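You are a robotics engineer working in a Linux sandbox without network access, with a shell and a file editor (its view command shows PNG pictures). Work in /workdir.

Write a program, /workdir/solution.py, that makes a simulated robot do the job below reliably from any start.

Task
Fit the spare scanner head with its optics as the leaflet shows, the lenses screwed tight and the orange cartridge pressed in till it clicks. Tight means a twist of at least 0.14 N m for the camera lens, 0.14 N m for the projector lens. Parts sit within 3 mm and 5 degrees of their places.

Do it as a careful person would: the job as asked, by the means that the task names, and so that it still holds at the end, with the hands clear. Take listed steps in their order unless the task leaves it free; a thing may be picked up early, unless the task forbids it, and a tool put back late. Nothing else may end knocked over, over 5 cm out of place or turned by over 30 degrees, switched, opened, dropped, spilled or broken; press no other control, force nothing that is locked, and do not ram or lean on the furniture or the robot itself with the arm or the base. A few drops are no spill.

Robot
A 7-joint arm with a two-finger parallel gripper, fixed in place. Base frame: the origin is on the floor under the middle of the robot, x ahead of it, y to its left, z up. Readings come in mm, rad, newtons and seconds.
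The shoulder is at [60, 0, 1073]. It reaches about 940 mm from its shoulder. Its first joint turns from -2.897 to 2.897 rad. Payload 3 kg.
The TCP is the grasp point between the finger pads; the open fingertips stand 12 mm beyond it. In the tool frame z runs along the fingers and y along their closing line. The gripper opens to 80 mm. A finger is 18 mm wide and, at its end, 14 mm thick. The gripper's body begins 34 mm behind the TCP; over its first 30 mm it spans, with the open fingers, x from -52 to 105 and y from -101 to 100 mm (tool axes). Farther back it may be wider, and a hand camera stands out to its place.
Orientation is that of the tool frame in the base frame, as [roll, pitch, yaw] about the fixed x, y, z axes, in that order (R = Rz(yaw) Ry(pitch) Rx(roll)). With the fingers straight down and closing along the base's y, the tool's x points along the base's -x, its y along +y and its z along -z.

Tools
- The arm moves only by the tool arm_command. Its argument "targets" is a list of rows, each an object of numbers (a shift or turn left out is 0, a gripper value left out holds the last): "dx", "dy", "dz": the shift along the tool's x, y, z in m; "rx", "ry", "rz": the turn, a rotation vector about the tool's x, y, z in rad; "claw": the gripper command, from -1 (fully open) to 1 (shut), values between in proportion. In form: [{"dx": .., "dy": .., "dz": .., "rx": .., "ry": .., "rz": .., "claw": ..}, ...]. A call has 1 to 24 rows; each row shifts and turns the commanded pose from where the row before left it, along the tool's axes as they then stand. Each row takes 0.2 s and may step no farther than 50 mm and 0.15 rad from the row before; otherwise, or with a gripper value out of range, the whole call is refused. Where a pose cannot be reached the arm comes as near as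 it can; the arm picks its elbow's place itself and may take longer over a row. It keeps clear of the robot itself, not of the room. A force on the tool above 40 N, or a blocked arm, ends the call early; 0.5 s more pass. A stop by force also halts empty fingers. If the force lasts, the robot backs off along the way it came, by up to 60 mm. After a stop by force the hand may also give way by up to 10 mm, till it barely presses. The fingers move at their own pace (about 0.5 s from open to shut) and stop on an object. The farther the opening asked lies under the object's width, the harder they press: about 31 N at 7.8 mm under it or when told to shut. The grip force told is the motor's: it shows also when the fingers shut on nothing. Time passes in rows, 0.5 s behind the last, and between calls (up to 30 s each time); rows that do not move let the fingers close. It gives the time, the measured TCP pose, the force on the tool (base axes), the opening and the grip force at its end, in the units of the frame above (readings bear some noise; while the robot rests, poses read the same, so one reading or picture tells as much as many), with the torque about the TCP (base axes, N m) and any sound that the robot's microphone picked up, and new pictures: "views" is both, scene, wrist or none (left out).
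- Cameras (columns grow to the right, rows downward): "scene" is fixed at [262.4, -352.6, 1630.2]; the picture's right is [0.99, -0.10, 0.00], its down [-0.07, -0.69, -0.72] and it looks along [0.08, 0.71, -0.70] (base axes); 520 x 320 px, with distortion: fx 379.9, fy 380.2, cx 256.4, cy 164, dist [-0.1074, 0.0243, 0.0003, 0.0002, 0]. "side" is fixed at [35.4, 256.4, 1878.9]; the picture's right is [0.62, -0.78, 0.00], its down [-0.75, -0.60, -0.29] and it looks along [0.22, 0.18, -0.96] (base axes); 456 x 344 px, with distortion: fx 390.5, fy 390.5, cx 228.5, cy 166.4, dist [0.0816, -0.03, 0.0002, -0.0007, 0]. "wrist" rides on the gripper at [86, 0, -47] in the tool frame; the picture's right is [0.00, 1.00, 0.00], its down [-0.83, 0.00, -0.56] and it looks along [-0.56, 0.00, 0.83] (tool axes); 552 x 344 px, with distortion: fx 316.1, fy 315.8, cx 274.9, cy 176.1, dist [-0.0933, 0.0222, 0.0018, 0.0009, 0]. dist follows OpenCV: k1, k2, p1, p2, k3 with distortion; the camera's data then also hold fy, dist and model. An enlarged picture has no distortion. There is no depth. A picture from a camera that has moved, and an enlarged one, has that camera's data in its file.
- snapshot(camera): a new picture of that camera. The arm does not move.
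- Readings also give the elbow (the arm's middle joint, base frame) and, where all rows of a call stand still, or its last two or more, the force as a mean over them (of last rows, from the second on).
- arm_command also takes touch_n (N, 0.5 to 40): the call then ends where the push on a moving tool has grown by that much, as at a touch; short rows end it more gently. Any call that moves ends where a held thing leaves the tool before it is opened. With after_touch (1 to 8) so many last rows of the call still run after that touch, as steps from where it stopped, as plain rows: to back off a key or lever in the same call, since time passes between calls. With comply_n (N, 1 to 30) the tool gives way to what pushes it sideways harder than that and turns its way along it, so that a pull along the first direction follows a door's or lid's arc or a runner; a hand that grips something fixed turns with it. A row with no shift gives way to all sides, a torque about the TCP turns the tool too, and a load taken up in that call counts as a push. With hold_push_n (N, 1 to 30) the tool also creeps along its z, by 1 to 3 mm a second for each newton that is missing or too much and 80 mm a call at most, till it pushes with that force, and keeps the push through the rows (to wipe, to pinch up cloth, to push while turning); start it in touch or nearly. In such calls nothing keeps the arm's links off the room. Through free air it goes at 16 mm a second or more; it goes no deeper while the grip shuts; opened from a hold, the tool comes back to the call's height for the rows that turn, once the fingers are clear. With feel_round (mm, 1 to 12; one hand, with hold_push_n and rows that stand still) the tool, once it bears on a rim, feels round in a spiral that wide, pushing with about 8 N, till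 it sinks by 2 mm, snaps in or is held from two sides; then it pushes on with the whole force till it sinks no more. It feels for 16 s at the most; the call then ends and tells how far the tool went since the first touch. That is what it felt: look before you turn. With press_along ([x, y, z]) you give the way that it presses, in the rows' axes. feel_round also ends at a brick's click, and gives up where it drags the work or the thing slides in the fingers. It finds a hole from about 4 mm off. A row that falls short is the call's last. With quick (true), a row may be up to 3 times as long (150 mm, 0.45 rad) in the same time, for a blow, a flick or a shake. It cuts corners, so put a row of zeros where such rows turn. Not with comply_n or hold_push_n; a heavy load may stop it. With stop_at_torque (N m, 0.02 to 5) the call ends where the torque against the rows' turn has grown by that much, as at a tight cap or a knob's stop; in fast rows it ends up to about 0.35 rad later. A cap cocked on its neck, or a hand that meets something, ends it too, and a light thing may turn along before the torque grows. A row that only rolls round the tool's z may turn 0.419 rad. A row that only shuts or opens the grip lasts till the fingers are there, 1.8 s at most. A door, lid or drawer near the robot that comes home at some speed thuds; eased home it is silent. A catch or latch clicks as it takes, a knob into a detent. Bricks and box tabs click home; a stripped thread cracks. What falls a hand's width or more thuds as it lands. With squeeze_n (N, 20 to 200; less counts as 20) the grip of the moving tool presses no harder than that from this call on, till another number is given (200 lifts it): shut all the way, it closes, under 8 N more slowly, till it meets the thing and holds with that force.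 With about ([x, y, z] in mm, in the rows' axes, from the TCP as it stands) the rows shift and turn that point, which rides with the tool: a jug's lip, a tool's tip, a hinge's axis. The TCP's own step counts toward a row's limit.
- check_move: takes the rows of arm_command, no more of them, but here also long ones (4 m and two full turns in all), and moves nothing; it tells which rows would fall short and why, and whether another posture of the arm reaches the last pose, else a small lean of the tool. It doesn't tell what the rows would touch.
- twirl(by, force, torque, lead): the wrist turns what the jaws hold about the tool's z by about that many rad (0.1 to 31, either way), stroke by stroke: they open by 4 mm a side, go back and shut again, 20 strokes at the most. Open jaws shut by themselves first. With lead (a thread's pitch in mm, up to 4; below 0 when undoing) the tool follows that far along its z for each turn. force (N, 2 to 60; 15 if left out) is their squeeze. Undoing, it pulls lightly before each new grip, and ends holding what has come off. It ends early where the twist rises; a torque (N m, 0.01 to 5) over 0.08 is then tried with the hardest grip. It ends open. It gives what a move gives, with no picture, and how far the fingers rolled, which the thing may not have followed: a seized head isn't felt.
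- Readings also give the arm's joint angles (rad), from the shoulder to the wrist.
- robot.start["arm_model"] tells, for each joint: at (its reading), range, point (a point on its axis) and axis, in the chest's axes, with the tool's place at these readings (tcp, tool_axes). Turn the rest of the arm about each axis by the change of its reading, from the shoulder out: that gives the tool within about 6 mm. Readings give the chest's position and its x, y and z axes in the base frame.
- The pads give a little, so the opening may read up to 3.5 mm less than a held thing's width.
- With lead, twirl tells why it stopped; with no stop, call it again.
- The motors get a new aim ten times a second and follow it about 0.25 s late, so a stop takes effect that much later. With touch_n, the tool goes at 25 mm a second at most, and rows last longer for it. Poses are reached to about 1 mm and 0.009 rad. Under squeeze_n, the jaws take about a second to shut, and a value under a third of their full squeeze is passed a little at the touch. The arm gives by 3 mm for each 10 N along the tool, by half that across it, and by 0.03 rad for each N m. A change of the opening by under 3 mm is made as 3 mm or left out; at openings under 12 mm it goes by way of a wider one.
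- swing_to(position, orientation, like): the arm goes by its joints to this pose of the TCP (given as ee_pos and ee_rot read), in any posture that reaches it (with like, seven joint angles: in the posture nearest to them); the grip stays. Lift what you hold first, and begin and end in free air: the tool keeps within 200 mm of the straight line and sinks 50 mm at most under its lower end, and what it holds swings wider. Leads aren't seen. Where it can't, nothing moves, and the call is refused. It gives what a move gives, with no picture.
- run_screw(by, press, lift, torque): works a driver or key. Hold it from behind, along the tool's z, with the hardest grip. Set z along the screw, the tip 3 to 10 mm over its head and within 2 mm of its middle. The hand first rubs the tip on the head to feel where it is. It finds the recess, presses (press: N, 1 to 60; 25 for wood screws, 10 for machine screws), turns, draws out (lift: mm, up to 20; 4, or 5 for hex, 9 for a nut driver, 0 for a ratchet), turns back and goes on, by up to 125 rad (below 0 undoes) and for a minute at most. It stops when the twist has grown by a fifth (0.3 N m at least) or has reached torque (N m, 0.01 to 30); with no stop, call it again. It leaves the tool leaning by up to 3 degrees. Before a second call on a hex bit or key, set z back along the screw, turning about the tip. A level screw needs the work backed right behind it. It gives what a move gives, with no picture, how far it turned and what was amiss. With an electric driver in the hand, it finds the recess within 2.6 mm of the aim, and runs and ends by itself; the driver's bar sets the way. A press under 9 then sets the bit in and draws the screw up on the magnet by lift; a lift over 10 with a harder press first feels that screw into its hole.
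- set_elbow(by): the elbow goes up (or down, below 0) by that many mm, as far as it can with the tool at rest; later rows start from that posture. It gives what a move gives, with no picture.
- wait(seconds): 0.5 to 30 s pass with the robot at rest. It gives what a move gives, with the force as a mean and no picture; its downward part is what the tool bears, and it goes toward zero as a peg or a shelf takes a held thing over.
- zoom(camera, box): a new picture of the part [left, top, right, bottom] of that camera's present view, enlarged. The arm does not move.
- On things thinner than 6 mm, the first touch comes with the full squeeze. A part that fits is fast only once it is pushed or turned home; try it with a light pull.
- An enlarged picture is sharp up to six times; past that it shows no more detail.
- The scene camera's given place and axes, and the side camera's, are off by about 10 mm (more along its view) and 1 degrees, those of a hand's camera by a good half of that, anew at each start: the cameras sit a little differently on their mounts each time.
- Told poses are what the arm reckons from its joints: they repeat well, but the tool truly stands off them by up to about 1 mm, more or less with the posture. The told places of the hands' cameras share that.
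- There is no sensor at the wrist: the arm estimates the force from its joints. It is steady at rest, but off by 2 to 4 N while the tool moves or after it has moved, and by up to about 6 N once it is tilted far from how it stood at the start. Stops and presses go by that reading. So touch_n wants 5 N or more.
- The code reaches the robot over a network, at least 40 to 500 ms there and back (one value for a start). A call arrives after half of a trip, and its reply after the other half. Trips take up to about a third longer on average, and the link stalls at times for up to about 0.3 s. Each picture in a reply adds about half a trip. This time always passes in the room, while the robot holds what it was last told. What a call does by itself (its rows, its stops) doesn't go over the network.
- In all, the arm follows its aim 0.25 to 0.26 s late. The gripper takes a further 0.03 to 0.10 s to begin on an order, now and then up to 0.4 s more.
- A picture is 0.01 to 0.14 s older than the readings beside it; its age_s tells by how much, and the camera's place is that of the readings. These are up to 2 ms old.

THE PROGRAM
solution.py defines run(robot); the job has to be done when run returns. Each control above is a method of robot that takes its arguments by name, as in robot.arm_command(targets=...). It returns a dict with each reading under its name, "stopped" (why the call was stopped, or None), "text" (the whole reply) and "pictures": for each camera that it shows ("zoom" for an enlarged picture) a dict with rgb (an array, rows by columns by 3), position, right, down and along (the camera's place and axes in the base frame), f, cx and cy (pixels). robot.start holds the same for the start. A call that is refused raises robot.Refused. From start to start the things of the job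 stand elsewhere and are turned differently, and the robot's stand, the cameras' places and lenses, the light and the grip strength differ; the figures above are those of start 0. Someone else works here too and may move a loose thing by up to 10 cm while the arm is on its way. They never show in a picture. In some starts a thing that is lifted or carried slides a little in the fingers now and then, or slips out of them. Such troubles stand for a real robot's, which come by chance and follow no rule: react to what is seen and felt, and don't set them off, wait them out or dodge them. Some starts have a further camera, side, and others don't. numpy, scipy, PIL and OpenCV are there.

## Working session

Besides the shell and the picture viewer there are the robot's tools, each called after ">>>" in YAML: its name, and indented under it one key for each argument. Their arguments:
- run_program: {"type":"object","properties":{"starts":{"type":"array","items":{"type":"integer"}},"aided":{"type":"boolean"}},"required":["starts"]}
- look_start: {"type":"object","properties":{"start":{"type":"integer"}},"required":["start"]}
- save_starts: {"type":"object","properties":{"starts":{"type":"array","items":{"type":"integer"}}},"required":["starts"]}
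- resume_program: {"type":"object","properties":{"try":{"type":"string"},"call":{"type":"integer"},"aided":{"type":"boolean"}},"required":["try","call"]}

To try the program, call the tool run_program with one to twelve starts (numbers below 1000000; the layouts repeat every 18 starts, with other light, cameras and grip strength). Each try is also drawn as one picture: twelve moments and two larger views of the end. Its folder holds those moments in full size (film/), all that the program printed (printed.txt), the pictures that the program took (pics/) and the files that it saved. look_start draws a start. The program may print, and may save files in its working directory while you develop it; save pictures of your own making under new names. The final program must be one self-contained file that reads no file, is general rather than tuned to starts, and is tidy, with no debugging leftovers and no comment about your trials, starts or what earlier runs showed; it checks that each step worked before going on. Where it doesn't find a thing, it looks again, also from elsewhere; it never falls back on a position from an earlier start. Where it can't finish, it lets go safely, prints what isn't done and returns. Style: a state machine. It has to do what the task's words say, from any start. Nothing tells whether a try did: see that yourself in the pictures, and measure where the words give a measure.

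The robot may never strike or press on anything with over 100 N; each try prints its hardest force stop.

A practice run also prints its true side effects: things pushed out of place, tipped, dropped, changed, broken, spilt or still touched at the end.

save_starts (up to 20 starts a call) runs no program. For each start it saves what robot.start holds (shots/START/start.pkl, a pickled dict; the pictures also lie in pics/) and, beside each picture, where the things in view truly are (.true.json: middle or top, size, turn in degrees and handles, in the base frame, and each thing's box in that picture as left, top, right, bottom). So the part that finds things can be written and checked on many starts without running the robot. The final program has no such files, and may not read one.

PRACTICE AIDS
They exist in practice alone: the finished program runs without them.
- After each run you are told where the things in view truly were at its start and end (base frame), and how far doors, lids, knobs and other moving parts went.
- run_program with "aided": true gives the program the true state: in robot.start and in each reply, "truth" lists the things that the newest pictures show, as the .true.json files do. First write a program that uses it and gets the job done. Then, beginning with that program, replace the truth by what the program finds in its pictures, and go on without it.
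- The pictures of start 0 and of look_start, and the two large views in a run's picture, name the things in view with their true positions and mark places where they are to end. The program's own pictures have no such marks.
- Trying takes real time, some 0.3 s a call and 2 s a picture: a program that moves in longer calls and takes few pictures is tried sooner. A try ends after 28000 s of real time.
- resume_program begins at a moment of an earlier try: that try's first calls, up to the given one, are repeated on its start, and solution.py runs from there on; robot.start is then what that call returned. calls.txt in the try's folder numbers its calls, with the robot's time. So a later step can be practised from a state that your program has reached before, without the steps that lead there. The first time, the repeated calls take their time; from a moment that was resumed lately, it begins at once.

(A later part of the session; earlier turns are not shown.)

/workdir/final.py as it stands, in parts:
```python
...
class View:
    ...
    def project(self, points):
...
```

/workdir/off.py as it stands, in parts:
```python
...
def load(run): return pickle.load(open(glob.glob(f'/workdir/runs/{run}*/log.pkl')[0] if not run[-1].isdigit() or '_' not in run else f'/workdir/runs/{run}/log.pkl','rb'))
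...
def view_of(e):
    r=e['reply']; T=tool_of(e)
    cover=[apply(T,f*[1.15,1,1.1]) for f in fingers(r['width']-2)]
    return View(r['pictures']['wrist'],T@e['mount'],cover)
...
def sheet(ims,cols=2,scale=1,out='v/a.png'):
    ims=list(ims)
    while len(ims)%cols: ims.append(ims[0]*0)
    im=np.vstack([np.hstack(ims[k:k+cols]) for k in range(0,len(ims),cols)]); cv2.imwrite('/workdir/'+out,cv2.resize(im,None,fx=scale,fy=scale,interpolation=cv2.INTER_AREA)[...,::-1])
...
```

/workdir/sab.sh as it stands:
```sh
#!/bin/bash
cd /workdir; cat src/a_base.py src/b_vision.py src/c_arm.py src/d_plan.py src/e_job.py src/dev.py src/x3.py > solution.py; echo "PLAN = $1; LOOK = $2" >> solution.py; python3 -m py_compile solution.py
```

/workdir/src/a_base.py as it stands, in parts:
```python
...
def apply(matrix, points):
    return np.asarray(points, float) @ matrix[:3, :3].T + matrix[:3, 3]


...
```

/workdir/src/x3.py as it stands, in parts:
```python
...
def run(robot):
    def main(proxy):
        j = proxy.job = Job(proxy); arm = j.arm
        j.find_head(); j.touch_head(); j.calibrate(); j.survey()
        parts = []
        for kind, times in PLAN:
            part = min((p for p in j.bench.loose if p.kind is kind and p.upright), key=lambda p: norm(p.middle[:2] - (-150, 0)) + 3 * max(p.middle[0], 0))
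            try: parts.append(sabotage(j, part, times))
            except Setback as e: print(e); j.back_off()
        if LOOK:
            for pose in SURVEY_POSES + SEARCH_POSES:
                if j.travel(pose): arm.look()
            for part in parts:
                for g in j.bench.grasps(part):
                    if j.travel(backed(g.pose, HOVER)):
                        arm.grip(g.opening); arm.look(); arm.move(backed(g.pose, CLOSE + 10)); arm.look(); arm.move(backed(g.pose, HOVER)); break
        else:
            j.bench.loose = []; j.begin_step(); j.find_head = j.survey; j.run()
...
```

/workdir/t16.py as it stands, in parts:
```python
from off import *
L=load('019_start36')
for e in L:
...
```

View /workdir/v/a.png

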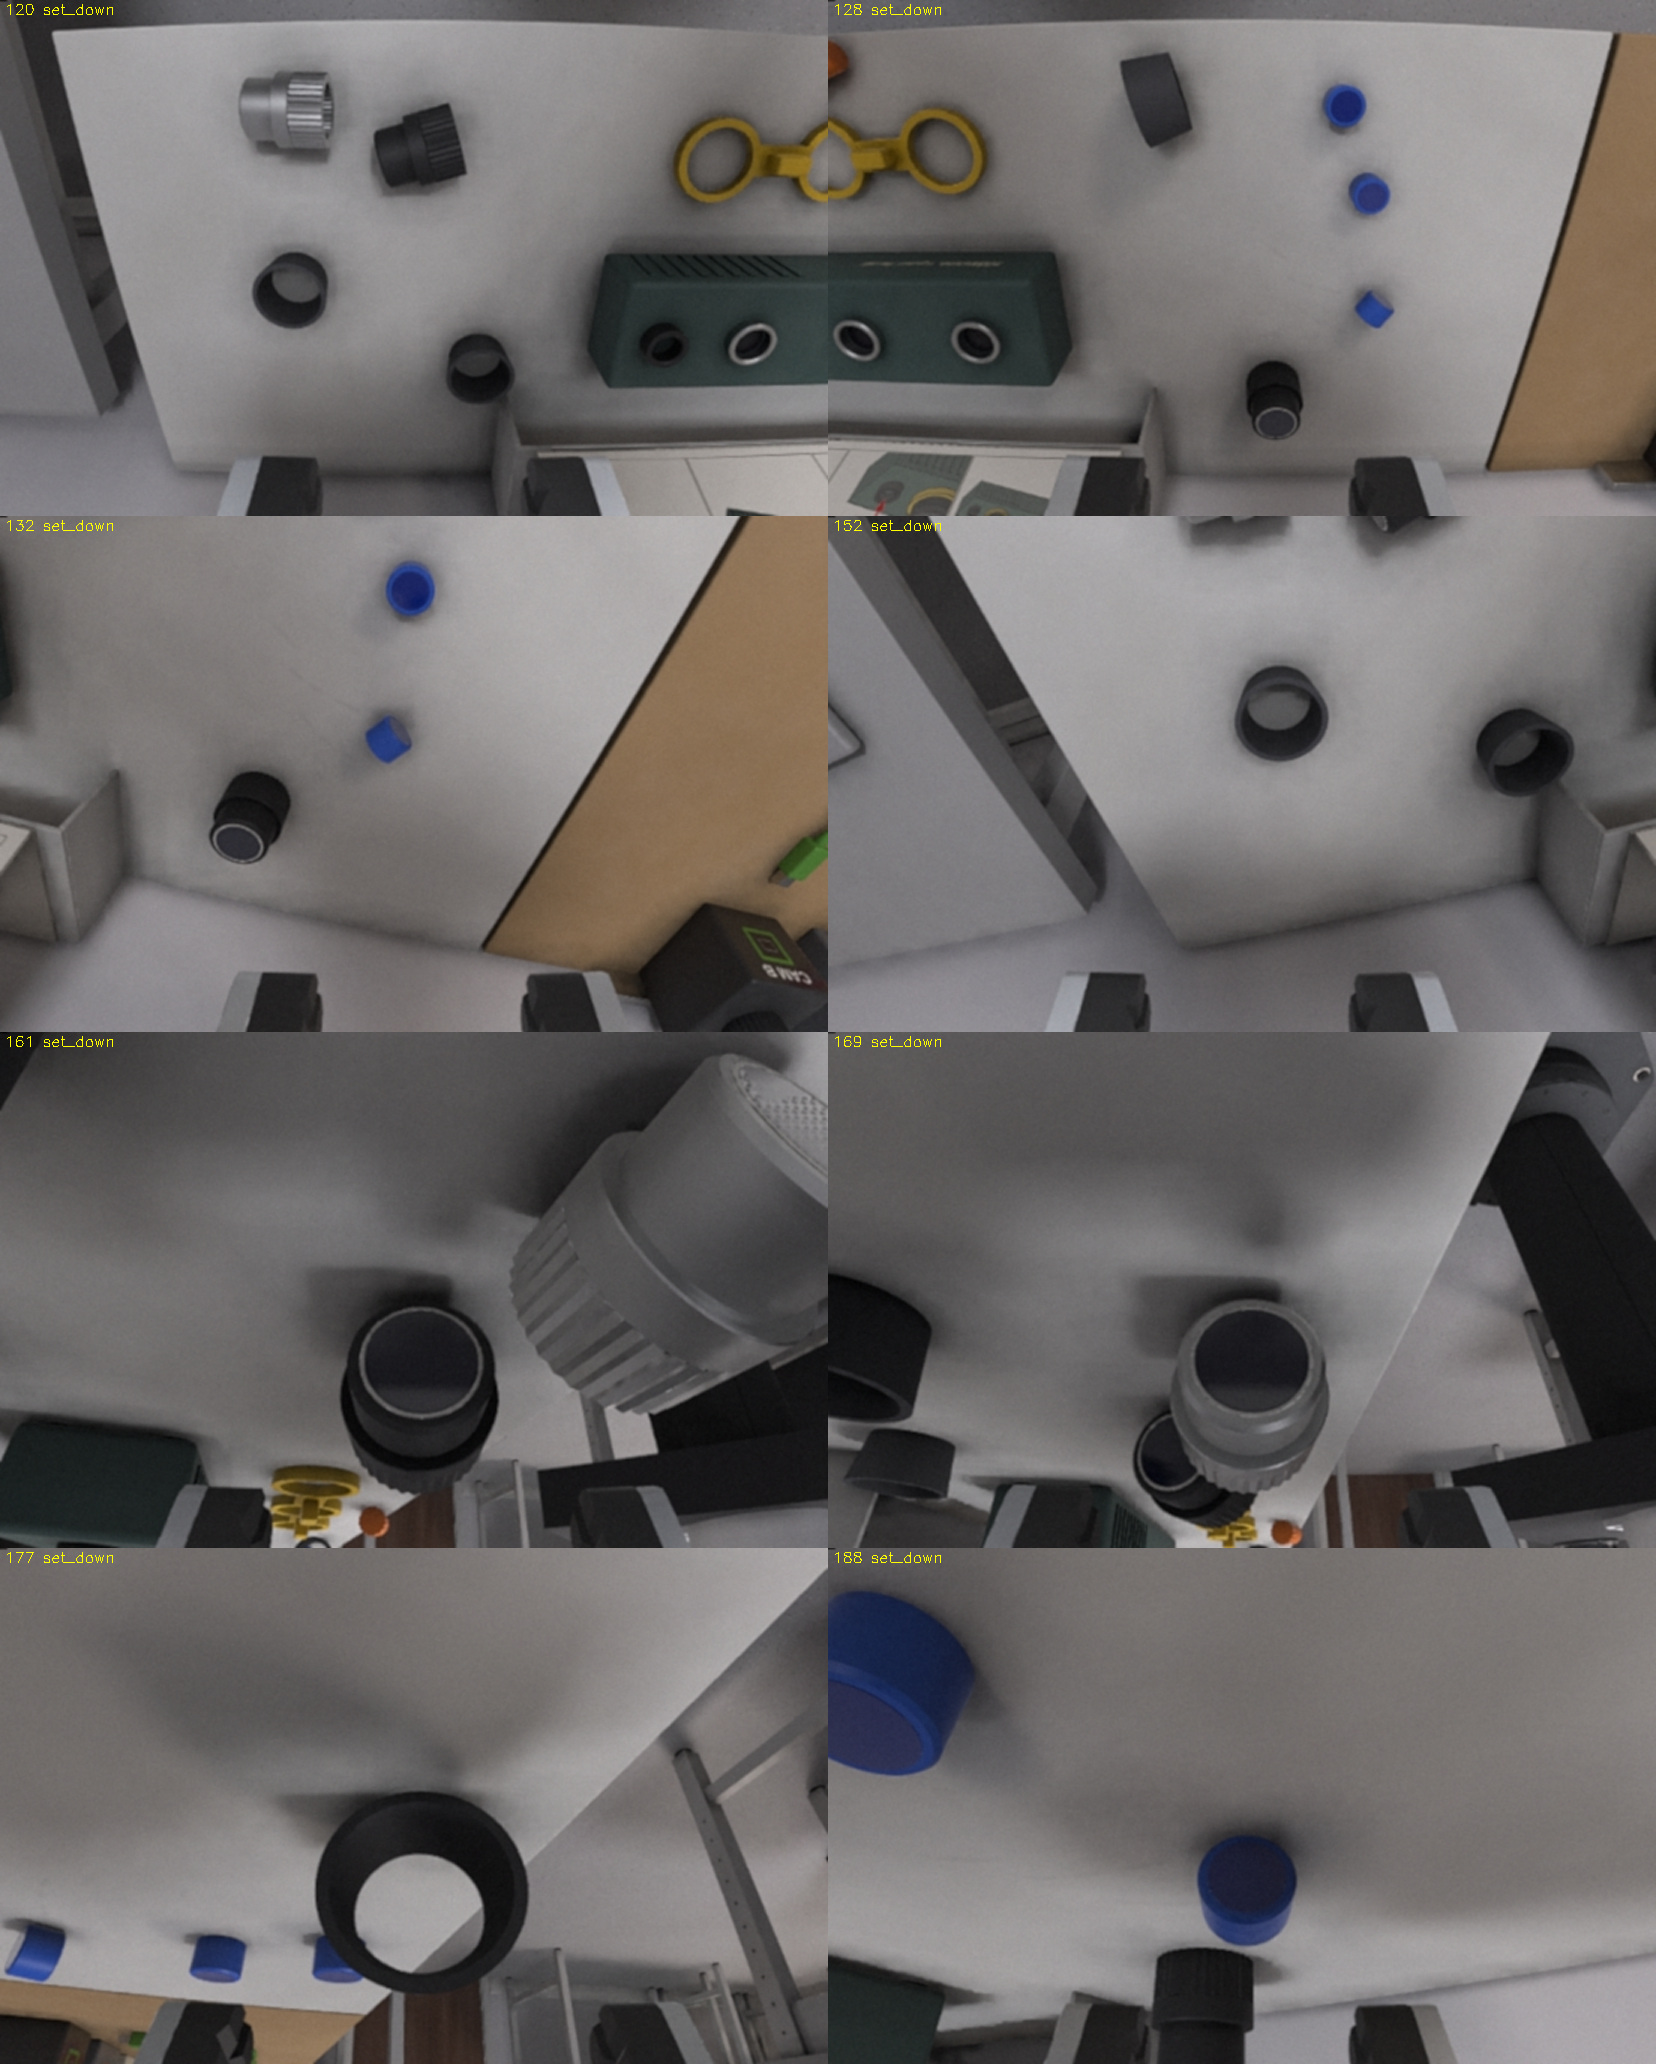

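```bash
cd /workdir && sed -i 's/            except Setback as e: print(e); j.back_off()/            except Setback as e:\n                print(e); j.back_off()\n                if j.holding: j.grasp.purpose = "shift"; j.set_down()/' src/x3.py && ./sab.sh "[(PROJECTOR,2),(CAMERA,2),(HOOD,2),(CARTRIDGE,1),(HOOD,1),(CAMERA,1)]" True && sed -i 's/if p.kind is kind and p.upright)/if p.kind is kind and (p.upright or kind is CARTRIDGE))/' src/x3.py && ./sab.sh "[(PROJECTOR,2),(CAMERA,2),(HOOD,2),(CARTRIDGE,1),(HOOD,1)]" True
```

```text
(no output)
```

>>> run_program:
  starts: [27,30,10,4]
  aided: true

```text
start 27: the program ran to its end; ended at 305 s after 214 calls; force stops 1, the hardest at 40 N; side effects: none; picture: runs/024_start27/film.png
truly, at the start (base frame, mm): blue filter middle [178.0, 744.0, 749.0], turned 160.0 degrees; lens hood middle [509.0, 270.0, 754.0], turned 137.0 degrees; blue filter middle [224.0, 513.0, 749.0], turned 128.0 degrees; lens hood middle [618.0, 112.0, 754.0], turned -16.0 degrees; blue filter middle [119.0, 680.0, 749.0], turned -76.0 degrees; lens hood middle [640.0, 309.0, 754.0], turned 7.0 degrees; yellow lens guard middle [386.0, 384.0, 752.0], turned -40.0 degrees; camera lens middle [330.0, 749.0, 765.0], turned 63.0 degrees; projector lens middle [272.0, 680.0, 765.0], turned 66.0 degrees; camera lens middle [178.0, 627.0, 765.0], turned -126.0 degrees; drying cartridge middle [540.0, 163.0, 751.0], turned 117.0 degrees; leaflet middle [548.0, 570.0, 958.0], turned -45.0 degrees; spare scanner head middle [449.0, 470.0, 773.0], turned -45.0 degrees
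truly, at the end (base frame, mm): blue filter middle [178.0, 744.0, 749.0], turned 160.0 degrees; lens hood middle [724.0, 193.0, 766.0], turned 8.0 degrees; blue filter middle [224.0, 513.0, 749.0], turned 128.0 degrees; lens hood middle [618.0, 112.0, 754.0], turned -16.0 degrees; blue filter middle [119.0, 680.0, 749.0], turned -76.0 degrees; lens hood middle [485.0, 223.0, 754.0], turned 71.0 degrees; yellow lens guard middle [386.0, 384.0, 752.0], turned -40.0 degrees; camera lens middle [330.0, 749.0, 765.0], turned 63.0 degrees; projector lens middle [593.0, 248.0, 763.0], turned 44.0 degrees; camera lens middle [172.0, 531.0, 765.0], turned 71.0 degrees; drying cartridge middle [540.0, 163.0, 751.0], turned 117.0 degrees; spare scanner head middle [449.0, 470.0, 773.0], turned -45.0 degrees; leaflet middle [548.0, 570.0, 958.0], turned -45.0 degrees
projector lens expected [ -59.38 -258.75   23.  ] [-0.03 -1.    0.  ] truth [ -55.38 -259.15   22.7 ] 90 44.0 -47
no approach projector lens
camera lens expected [-126.2  300.7   23. ] [ 0.29 -0.96  0.  ] truth [-117.08  296.7    22.7 ] 102 4.0 -28
camera lens expected [-151.55  239.49   25.  ] [ 0. -0. -1.] truth [-152.49  238.75   24.7 ] 180 71.0 -45
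hood expected [   3.33 -390.86   25.25] [-0.34 -0.93  0.12] truth [  -1.77 -390.72   25.7 ] 84 8.0 -65
no approach hood
no approach cartridge
there is no free place for the hood
real 179 cpu 19 09:12:24

start 30: the program ran to its end; ended at 387 s after 239 calls; force stops 0; side effects: none; picture: runs/024_start30/film.png
truly, at the start (base frame, mm): blue filter middle [122.0, 586.0, 749.0], turned 161.0 degrees; lens hood middle [530.0, 195.0, 754.0], turned -140.0 degrees; blue filter middle [148.0, 644.0, 749.0], turned 39.0 degrees; lens hood middle [748.0, 145.0, 754.0], turned 24.0 degrees; blue filter middle [203.0, 586.0, 749.0], turned -154.0 degrees; lens hood middle [698.0, 297.0, 754.0], turned 98.0 degrees; yellow lens guard middle [401.0, 351.0, 752.0], turned -44.0 degrees; camera lens middle [296.0, 583.0, 765.0], turned 4.0 degrees; projector lens middle [268.0, 497.0, 765.0], turned -106.0 degrees; camera lens middle [311.0, 721.0, 765.0], turned 122.0 degrees; drying cartridge middle [345.0, 319.0, 751.0], turned 155.0 degrees; leaflet middle [584.0, 534.0, 958.0], turned -45.0 degrees; spare scanner head middle [484.0, 435.0, 773.0], turned -45.0 degrees
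truly, at the end (base frame, mm): blue filter middle [122.0, 586.0, 749.0], turned 161.0 degrees; lens hood middle [654.0, 49.0, 766.0], turned -158.0 degrees; blue filter middle [148.0, 644.0, 749.0], turned 39.0 degrees; lens hood middle [736.0, 187.0, 766.0], turned -149.0 degrees; blue filter middle [203.0, 586.0, 749.0], turned -154.0 degrees; lens hood middle [698.0, 297.0, 754.0], turned 98.0 degrees; yellow lens guard middle [401.0, 351.0, 752.0], turned -44.0 degrees; camera lens middle [223.0, 723.0, 763.0], turned 101.0 degrees; projector lens middle [612.0, 130.0, 763.0], turned -80.0 degrees; camera lens middle [311.0, 721.0, 765.0], turned 122.0 degrees; drying cartridge middle [214.0, 502.0, 759.0], turned 49.0 degrees; spare scanner head middle [484.0, 435.0, 773.0], turned -45.0 degrees; leaflet middle [584.0, 534.0, 958.0], turned -45.0 degrees
projector lens expected [-126.11 -299.57   23.  ] [ 0.29 -0.96  0.  ] truth [-125.36 -305.91   22.5 ] 102 -80.0 -28
no approach projector lens
camera lens expected [ 18.42 387.89  23.  ] [-0.84  0.55  0.  ] truth [ 18.69 388.51  22.5 ] 90 101.0 -168
no approach camera lens
hood expected [-149.74 -390.95   25.25] [-0.03 -0.99  0.12] truth [-152.91 -392.89   25.5 ] 84 -158.0 -47
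no approach hood
cartridge expected [-153.14  240.     19.  ] [ 0. -0. -1.] truth [-143.9   238.56   18.5 ] 180 49.0 -45
hood expected [   3.14 -351.38   25.25] [-0.34 -0.93  0.12] truth [   2.64 -353.25   25.5 ] 84 -149.0 -65
real 203 cpu 18 09:12:25

start 10: the program ran to its end; ended at 301 s after 218 calls; force stops 0; side effects: none; picture: runs/024_start10/film.png
truly, at the start (base frame, mm): blue filter middle [418.0, 615.0, 749.0], turned -74.0 degrees; lens hood middle [832.0, 313.0, 754.0], turned 124.0 degrees; blue filter middle [390.0, 486.0, 749.0], turned 44.0 degrees; lens hood middle [751.0, 262.0, 754.0], turned -20.0 degrees; blue filter middle [284.0, 719.0, 749.0], turned -160.0 degrees; lens hood middle [635.0, 197.0, 754.0], turned -173.0 degrees; yellow lens guard middle [456.0, 330.0, 752.0], turned -45.0 degrees; camera lens middle [329.0, 449.0, 765.0], turned 60.0 degrees; projector lens middle [372.0, 664.0, 765.0], turned 3.0 degrees; camera lens middle [313.0, 596.0, 765.0], turned 3.0 degrees; drying cartridge middle [718.0, 126.0, 751.0], turned -27.0 degrees
truly, at the end (base frame, mm): blue filter middle [418.0, 615.0, 749.0], turned -74.0 degrees; lens hood middle [832.0, 313.0, 754.0], turned 124.0 degrees; blue filter middle [390.0, 486.0, 749.0], turned 44.0 degrees; lens hood middle [731.0, 50.0, 766.0], turned -158.0 degrees; blue filter middle [284.0, 719.0, 749.0], turned -160.0 degrees; lens hood middle [641.0, 129.0, 754.0], turned 59.0 degrees; yellow lens guard middle [456.0, 330.0, 752.0], turned -45.0 degrees; camera lens middle [797.0, 124.0, 763.0], turned 29.0 degrees; projector lens middle [816.0, 201.0, 763.0], turned 170.0 degrees; camera lens middle [313.0, 596.0, 765.0], turned 3.0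 degrees; drying cartridge middle [718.0, 126.0, 751.0], turned -27.0 degrees
projector lens expected [  17.56 -348.46   23.  ] [-0.84 -0.55  0.  ] truth [  19.69 -350.02   22.2 ] 90 170.0 -102
no approach projector lens
camera lens expected [ -42.42 -388.44   23.  ] [-0.84 -0.55  0.  ] truth [ -48.14 -391.12   22.2 ] 102 29.0 -102
no approach camera lens
hood expected [-152.64 -191.17   25.25] [ 0.28 -0.95  0.12] truth [-157.29 -193.27   25.2 ] 84 84.0 -28
hood expected [-152.17 -280.     14.  ] [ 0. -0. -1.] truth [-155.06 -277.42   13.2 ] 180 59.0 -45
no approach cartridge
hood expected [-146.66 -390.83   25.25] [-0.34 -0.93  0.12] truth [-147.13 -396.91   25.2 ] 84 -158.0 -65
real 172 cpu 17 09:12:24

start 4: the program ran to its end; ended at 347 s after 213 calls; force stops 1, the hardest at 40 N; side effects: none; picture: runs/024_start4/film.png
truly, at the start (base frame, mm): blue filter middle [96.0, 702.0, 749.0], turned -145.0 degrees; lens hood middle [553.0, 277.0, 754.0], turned 32.0 degrees; blue filter middle [93.0, 422.0, 749.0], turned -127.0 degrees; lens hood middle [639.0, 169.0, 754.0], turned 105.0 degrees; blue filter middle [112.0, 483.0, 749.0], turned -15.0 degrees; lens hood middle [511.0, 149.0, 754.0], turned -32.0 degrees; yellow lens guard middle [272.0, 360.0, 752.0], turned -43.0 degrees; camera lens middle [144.0, 546.0, 765.0], turned -164.0 degrees; projector lens middle [6.0, 741.0, 765.0], turned 114.0 degrees; camera lens middle [68.0, 623.0, 765.0], turned 74.0 degrees; drying cartridge middle [441.0, 231.0, 751.0], turned -150.0 degrees; spare scanner head middle [343.0, 435.0, 773.0], turned -45.0 degrees
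truly, at the end (base frame, mm): blue filter middle [96.0, 702.0, 749.0], turned -145.0 degrees; lens hood middle [553.0, 277.0, 754.0], turned 32.0 degrees; blue filter middle [93.0, 422.0, 749.0], turned -127.0 degrees; lens hood middle [639.0, 169.0, 754.0], turned 105.0 degrees; blue filter middle [112.0, 483.0, 749.0], turned -15.0 degrees; lens hood middle [479.0, 174.0, 754.0], turned 55.0 degrees; yellow lens guard middle [272.0, 360.0, 752.0], turned -43.0 degrees; camera lens middle [409.0, 162.0, 765.0], turned 83.0 degrees; projector lens middle [560.0, 91.0, 765.0], turned 98.0 degrees; camera lens middle [68.0, 623.0, 765.0], turned 74.0 degrees; drying cartridge middle [441.0, 231.0, 751.0], turned -150.0 degrees; spare scanner head middle [343.0, 435.0, 773.0], turned -45.0 degrees; leaflet middle [442.0, 534.0, 958.0], turned -45.0 degrees
projector lens expected [-149.36 -378.25   23.  ] [-0.03 -1.    0.  ] truth [-150.16 -385.03   22.4 ] 102 48.0 -47
projector lens expected [ -91.15 -398.36   25.  ] [ 0. -0. -1.] truth [ -91.5  -395.82   24.4 ] 180 98.0 -45
camera lens expected [-149.35 -177.91   23.  ] [-0.03 -1.    0.  ] truth [-150.23 -176.44   22.4 ] 90 44.0 -47
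camera lens expected [-151.43 -239.53   25.  ] [ 0. -0. -1.] truth [-147.59 -238.67   24.4 ] 180 83.0 -45
there is no free place for the hood
no approach cartridge
there is no free place for the hood
real 196 cpu 22 09:12:24
```

```bash
cd /workdir && for r in 024_start27 024_start4; do echo $r; grep -n -B8 -A4 -i "force\|blocked" runs/$r/trace.txt | cut -c1-220 | head -50; done
```

```text
024_start27
1-== find_head step 0 cpu 0
2-  #1 t1 n1 [-110.1 109.9 259.9 | -0.759 -0.002 0.001] F[-0.4, 1.0, 0.1] Tz0.01 w80.0 q7 1.06   
3-  #2 t3 n6 [-89.8 25.1 229.8 | 0.006 0.000 -0.004] F[-0.1, -0.1, 0.6] Tz0.01 w80.0 q7 0.12   
4-  #3 t4 n1 [-89.9 25.4 229.9 | -0.000 -0.002 -0.002] F[-0.2, 0.0, 0.6] Tz0.02 w80.0 q7 0.13 {'views': 'wrist'}  
5-   bench [446.87 462.62 740.  ] mount [ 91.72  -0.19 -55.77]
6-== touch_head step 0 cpu 2
7-  #4 t7 n4 [-0.2 69.5 92.7 | -0.003 0.002 -0.001] F[1.0, 0.3, 1.1] Tz-0.04 w0.0 q7 0.18   
8:  #5 t9 n13 [-0.1 69.8 67.3 | -0.003 -0.002 -0.002] F[1.3, -1.2, 1.5] Tz-0.03 w0.0 q7 0.18 {'touch_n': 8} row 8: the force on the tool passed its limit at 40 N (the readi 
9:  #6 t10 n7 [-0.4 69.8 67.3 | -0.003 -0.002 -0.002] F[1.6, -0.9, 0.7] Tz0.02 w0.0 q7 0.18 {'touch_n': 13} row 3: the force on the tool changed by as much as was asked; th 
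10-  #7 t11 n1 [-0.6 69.5 111.2 | -0.003 -0.004 -0.002] F[0.1, -1.1, -0.3] Tz-0.16 w0.0 q7 0.19   
11-   bench [446.87 462.62 740.3 ] mount [ 91.72  -0.19 -55.77]
12-== calibrate step 0 cpu 2
13-  #8 t12 n2 [-30.0 25.2 179.7 | 0.004 0.003 -0.006] F[0.3, 0.4, -0.2] Tz0.01 w79.5 q7 0.11   
--
96-  #84 t130 n12 [-124.8 321.8 71.2 | -1.277 -0.382 0.002] F[0.7, -0.3, -2.1] Tz-0.02 w45.5 q7 1.91 {'touch_n': 8}  
97-== set_down step 0 cpu 12
98-  #85 check every row is in reach
99-  #86 t131 n1 [-124.8 321.8 79.6 | -1.277 -0.382 0.002] F[0.1, -0.4, -2.0] Tz0.12 w45.5 q7 1.91   
100-  #87 t132 n0 [-124.8 322.0 79.8 | -1.277 -0.382 0.002] F[0.4, -0.8, -2.4] Tz0.25 w45.5 q7 2.02 {'by': 300}  
101-  #88 t134 n6 [-133.6 294.7 79.8 | -0.750 0.091 -0.002] F[0.0, -0.8, -1.0] Tz0.19 w45.5 q7 1.11   
102-  #89 t136 n6 [-142.4 267.2 79.5 | -0.219 0.567 -0.002] F[0.7, -2.2, -1.7] Tz-0.08 w45.5 q7 0.47   
103-  #90 t138 n6 [-149.7 239.7 80.2 | 0.315 1.038 -0.002] F[-0.1, -2.7, -2.9] Tz0.07 w45.5 q7 0.17   
104:  #91 t141 n10 [-150.2 239.8 43.1 | 0.324 1.037 -0.002] F[-0.6, -2.3, -1.2] Tz0.14 w45.5 q7 0.16 {'touch_n': 8} row 10: the force on the tool changed by as much as was asked; t 
105-  #92 t142 n1 [-150.2 239.8 43.1 | 0.324 1.037 -0.000] F[-0.4, -2.1, -1.5] Tz0.13 w68.5 q7 0.16   
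106-  #93 t144 n2 [-149.7 240.4 93.6 | 0.323 1.035 -0.002] F[1.0, -2.6, -1.0] Tz-0.01 w68.5 q7 0.17   
107-  #94 t145 n1 [-150.2 239.9 123.0 | 0.324 1.037 -0.001] F[0.1, -2.6, -1.0] Tz0.01 w68.5 q7 0.18   
108-  #95 t146 n4 [-150.0 240.2 145.8 | 0.320 0.524 0.002] F[1.4, -1.6, -0.8] Tz-0.05 w68.5 q7 0.17   
--
150-   !! Setback('there is no free place for the hood')
151-  #133 t209 n3 [13.7 -254.8 125.4 | 0.802 -0.380 -0.001] F[-1.2, 0.4, -1.3] Tz-0.2 w52.5 q7 -1.41   
152-== set_down step 0 cpu 16
153-  #134 check every row is in reach
154-  #135 t212 n4 [-67.3 -227.1 125.8 | 1.351 -0.379 -0.002] F[0.1, 0.1, -0.8] Tz-0.23 w52.5 q7 -1.91   
155-  #136 t214 n5 [-149.8 -200.1 125.6 | 1.917 -0.381 0.002] F[0.2, -1.0, 0.6] Tz-0.16 w52.5 q7 -2.37   
156-  #137 t215 n2 [-149.5 -199.5 59.0 | 1.923 -0.376 -0.002] F[0.1, -0.4, 2.1] Tz-0.07 w52.5 q7 -2.33   
157-  #138 t216 n0 [-149.9 -199.6 58.1 | 1.921 -0.376 -0.004] F[-0.4, -1.7, 1.7] Tz-0.16 w52.5 q7 -2.42 {'by': 300}  
158:  #139 t219 n10 [-149.7 -200.4 23.6 | 1.921 -0.376 -0.004] F[-0.8, -0.8, 2.6] Tz0.06 w52.5 q7 -2.42 {'touch_n': 8} row 10: the force on the tool changed by as much as was asked; t 
159-  #140 t220 n1 [-149.7 -200.3 23.6 | 1.921 -0.376 -0.004] F[-1.1, -0.9, 1.6] Tz0.05 w69.5 q7 -2.42   
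160-  #141 t221 n2 [-149.6 -200.3 73.3 | 1.920 -0.374 -0.004] F[0.2, -1.0, 0.5] Tz-0.15 w69.5 q7 -2.42   
161-  #142 check every row is in reach
162-  #143 t223 n5 [-150.2 -201.3 270.4 | 1.920 -0.374 -0.004] F[-0.3, -0.3, 0.7] Tz-0.1 w69.5 q7 -2.45   
024_start4
1-== find_head step 0 cpu 0
2-  #1 t2 n4 [-110.3 220.9 259.7 | -0.779 0.002 0.004] F[-0.7, 0.6, 0.6] Tz0.16 w79.9 q7 1.47   
3-  #2 t4 n6 [-89.9 24.7 230.6 | 0.001 -0.003 -0.002] F[-1.7, 0.0, -0.9] Tz-0.09 w79.9 q7 0.24   
4-  #3 t5 n1 [-89.9 24.9 230.6 | -0.001 -0.003 -0.002] F[-1.8, -0.3, -1.0] Tz-0.08 w79.9 q7 0.24 {'views': 'wrist'}  
5-   bench [341.13 432.71 740.  ] mount [ 91.12  -0.14 -55.57]
6-== touch_head step 0 cpu 2
7-  #4 t8 n4 [-0.3 69.8 91.7 | -0.002 0.002 0.002] F[-1.3, 1.1, -0.2] Tz-0.05 w0.0 q7 0.52   
8:  #5 t11 n13 [-0.3 69.7 67.9 | -0.002 -0.000 0.002] F[1.1, 0.6, 0.6] Tz-0.14 w0.0 q7 0.54 {'touch_n': 8} row 8: the force on the tool passed its limit at 40 N (the readi 
9:  #6 t12 n7 [-0.2 69.4 67.6 | -0.002 -0.000 0.002] F[1.3, 0.9, 0.3] Tz-0.14 w0.0 q7 0.54 {'touch_n': 13} row 3: the force on the tool changed by as much as was asked; th 
10-  #7 t13 n1 [-0.8 69.7 111.4 | -0.002 -0.000 0.002] F[0.1, 0.1, 1.0] Tz-0.06 w0.0 q7 0.50   
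11-   bench [341.13 432.71 740.6 ] mount [ 91.12  -0.14 -55.57]
12-== calibrate step 0 cpu 2
13-  #8 t14 n2 [-29.5 24.8 179.9 | -0.004 -0.005 -0.002] F[0.5, 0.3, -0.5] Tz0.01 w79.9 q7 0.31   
--
71-  #61 t107 n10 [-149.2 -367.6 27.9 | -1.596 -0.379 0.002] F[-0.3, 0.7, 1.0] Tz0.12 w68.3 q7 2.00 {'touch_n': 8}  
72-  #62 t109 n1 [-149.5 -367.4 27.7 | -1.596 -0.379 0.004] F[-0.5, 0.7, 1.1] Tz0.1 w45.6 q7 2.00   
73-  #63 t112 n11 [-149.4 -359.2 70.3 | -1.596 -0.377 0.004] F[1.1, 0.2, -2.2] Tz-0.15 w45.6 q7 1.75 {'touch_n': 8}  
74-== set_down step 0 cpu 10
75-  #64 check every row is in reach
76-  #65 t113 n1 [-149.6 -359.1 80.4 | -1.596 -0.377 0.004] F[1.1, 0.1, -1.1] Tz-0.08 w45.6 q7 1.75   
77-  #66 t116 n6 [-119.6 -379.5 80.3 | -1.282 0.331 0.000] F[-1.0, -0.2, -1.6] Tz-0.09 w45.6 q7 0.42   
78-  #67 t118 n6 [-89.4 -400.2 80.3 | -0.957 1.040 -0.001] F[-2.8, -2.5, -2.5] Tz-0.39 w45.6 q7 0.23   
79:  #68 t121 n10 [-90.2 -399.4 44.8 | -0.958 1.039 0.001] F[-2.7, -1.6, 0.5] Tz-0.17 w45.6 q7 0.22 {'touch_n': 8} row 10: the force on the tool changed by as much as was asked; t 
80-  #69 t122 n1 [-90.2 -399.5 44.9 | -0.958 1.039 0.001] F[-2.6, -1.6, 0.2] Tz-0.18 w68.6 q7 0.22   
81-  #70 t123 n2 [-90.2 -399.5 94.2 | -0.959 1.037 0.001] F[-3.6, -3.0, -1.0] Tz-0.41 w68.6 q7 0.23   
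82-  #71 t124 n1 [-90.0 -399.5 124.5 | -0.959 1.037 0.001] F[-2.5, -1.7, -1.9] Tz-0.29 w68.6 q7 0.24   
83-  #72 t126 n4 [-90.0 -399.9 147.4 | -0.963 0.519 0.004] F[-2.2, -0.7, -0.6] Tz0.01 w68.6 q7 0.24   
--
93-  #81 t142 n1 [-60.4 218.1 47.3 | 0.477 -0.377 -0.001] F[-0.4, -2.8, 0.4] Tz-0.08 w37.0 q7 1.41   
94-  #82 t145 n12 [-68.0 213.9 91.0 | 0.483 -0.377 -0.000] F[0.3, -2.1, -1.6] Tz-0.12 w37.0 q7 1.19 {'touch_n': 8}  
95-== set_down step 0 cpu 11
96-  #83 check every row is in reach
97-  #84 t150 n6 [-95.9 75.7 90.2 | -0.213 0.091 -0.004] F[-1.2, 2.2, -1.0] Tz0.08 w37.0 q7 0.81   
98-  #85 t152 n7 [-123.2 -61.8 90.5 | -0.907 0.564 -0.001] F[-1.8, -0.1, -2.5] Tz-0.16 w37.0 q7 0.59   
99-  #86 t154 n6 [-148.9 -200.5 90.7 | -1.595 1.038 -0.005] F[-3.3, -5.0, -2.6] Tz-0.79 w37.0 q7 0.44   
100-  #87 t155 n1 [-149.7 -200.7 64.4 | -1.591 1.037 -0.007] F[-2.0, -5.0, -2.0] Tz-0.7 w37.0 q7 0.42   
101:  #88 t158 n10 [-149.4 -200.6 29.8 | -1.603 1.042 0.006] F[-2.0, -4.6, -1.6] Tz-0.85 w37.0 q7 0.41 {'touch_n': 8} row 10: the force on the tool changed by as much as was asked; t 
102-  #89 t159 n1 [-149.5 -200.6 30.2 | -1.603 1.042 0.006] F[-2.1, -4.0, -0.6] Tz-0.87 w54.0 q7 0.41   
103-  #90 t160 n2 [-149.7 -200.0 80.2 | -1.605 1.040 0.007] F[-2.9, -4.0, -1.8] Tz-0.9 w54.0 q7 0.44   
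104-  #91 t162 n1 [-149.5 -199.8 110.6 | -1.602 1.038 0.006] F[-2.2, -5.2, -1.4] Tz-0.67 w54.0 q7 0.46   
105-  #92 t163 n4 [-149.7 -200.3 139.8 | -1.601 0.524 0.004] F[-0.8, -1.3, -1.2] Tz-0.27 w54.0 q7 0.63   
--
116-  #102 t180 n12 [-149.4 -149.6 70.2 | -1.600 -0.381 -0.002] F[1.6, 0.1, -1.7] Tz-0.22 w45.6 q7 1.73 {'touch_n': 8}  
117-== set_down step 0 cpu 13
118-  #103 check every row is in reach
119-  #104 t182 n1 [-149.2 -149.6 79.9 | -1.600 -0.381 -0.002] F[0.2, 0.6, -2.0] Tz-0.08 w45.6 q7 1.72   
120-  #105 t184 n0 [-149.2 -150.2 80.0 | -1.600 -0.382 -0.004] F[-0.3, 1.1, -1.5] Tz-0.07 w45.6 q7 2.08 {'by': 300}  
121-  #106 t186 n7 [-149.7 -194.8 80.6 | -0.956 0.332 -0.006] F[-1.8, -0.8, -1.7] Tz0.04 w45.6 q7 0.23   
122-  #107 t188 n7 [-149.4 -240.5 80.0 | -0.326 1.040 0.002] F[-3.3, -0.8, -2.1] Tz0.21 w45.6 q7 -0.31   
123-  #108 t190 n0 [-150.1 -240.4 80.6 | -0.324 1.040 0.002] F[-2.9, -1.0, -1.6] Tz-0.04 w45.6 q7 -0.20 {'by': 300}  
```

```bash
cd /workdir && cat > t20.py <<'EOF'
from off import *
ims=[]
for run in ('024_start4','024_start27','024_start10','024_start30','019_start36'):
    n=0
    for e in load(run):
        if e['state'] in('find_head','calibrate'): continue
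        v=view_of(e)
        for t in e['reply']['truth']:
            if t.get('tilt')==180:
                c=apply(inv(e['bench']),t['centre']); p=v.project(c); d=norm(c-v.eye)
                if 30<p[0]<520 and 30<p[1]<310 and (c-v.eye)@v.camera[:3,2]>0:
                    r=48*316/d; M=np.array([[80/r,0,80-80/r*p[0]],[0,80/r,80-80/r*p[1]]])
                    im=cv2.warpAffine(e['reply']['pictures']['wrist']['rgb'],M,(160,160),flags=cv2.INTER_CUBIC); cv2.putText(im,f"{run[9:]} {e['n']}",(2,12),0,.4,(255,255,0),1)
                    n+=1
                    if run!='019_start36' or n<4: ims.append(im)
print(len(ims)); sheet(ims[:60],10)
EOF
python3 t20.py
```

```text
39
```

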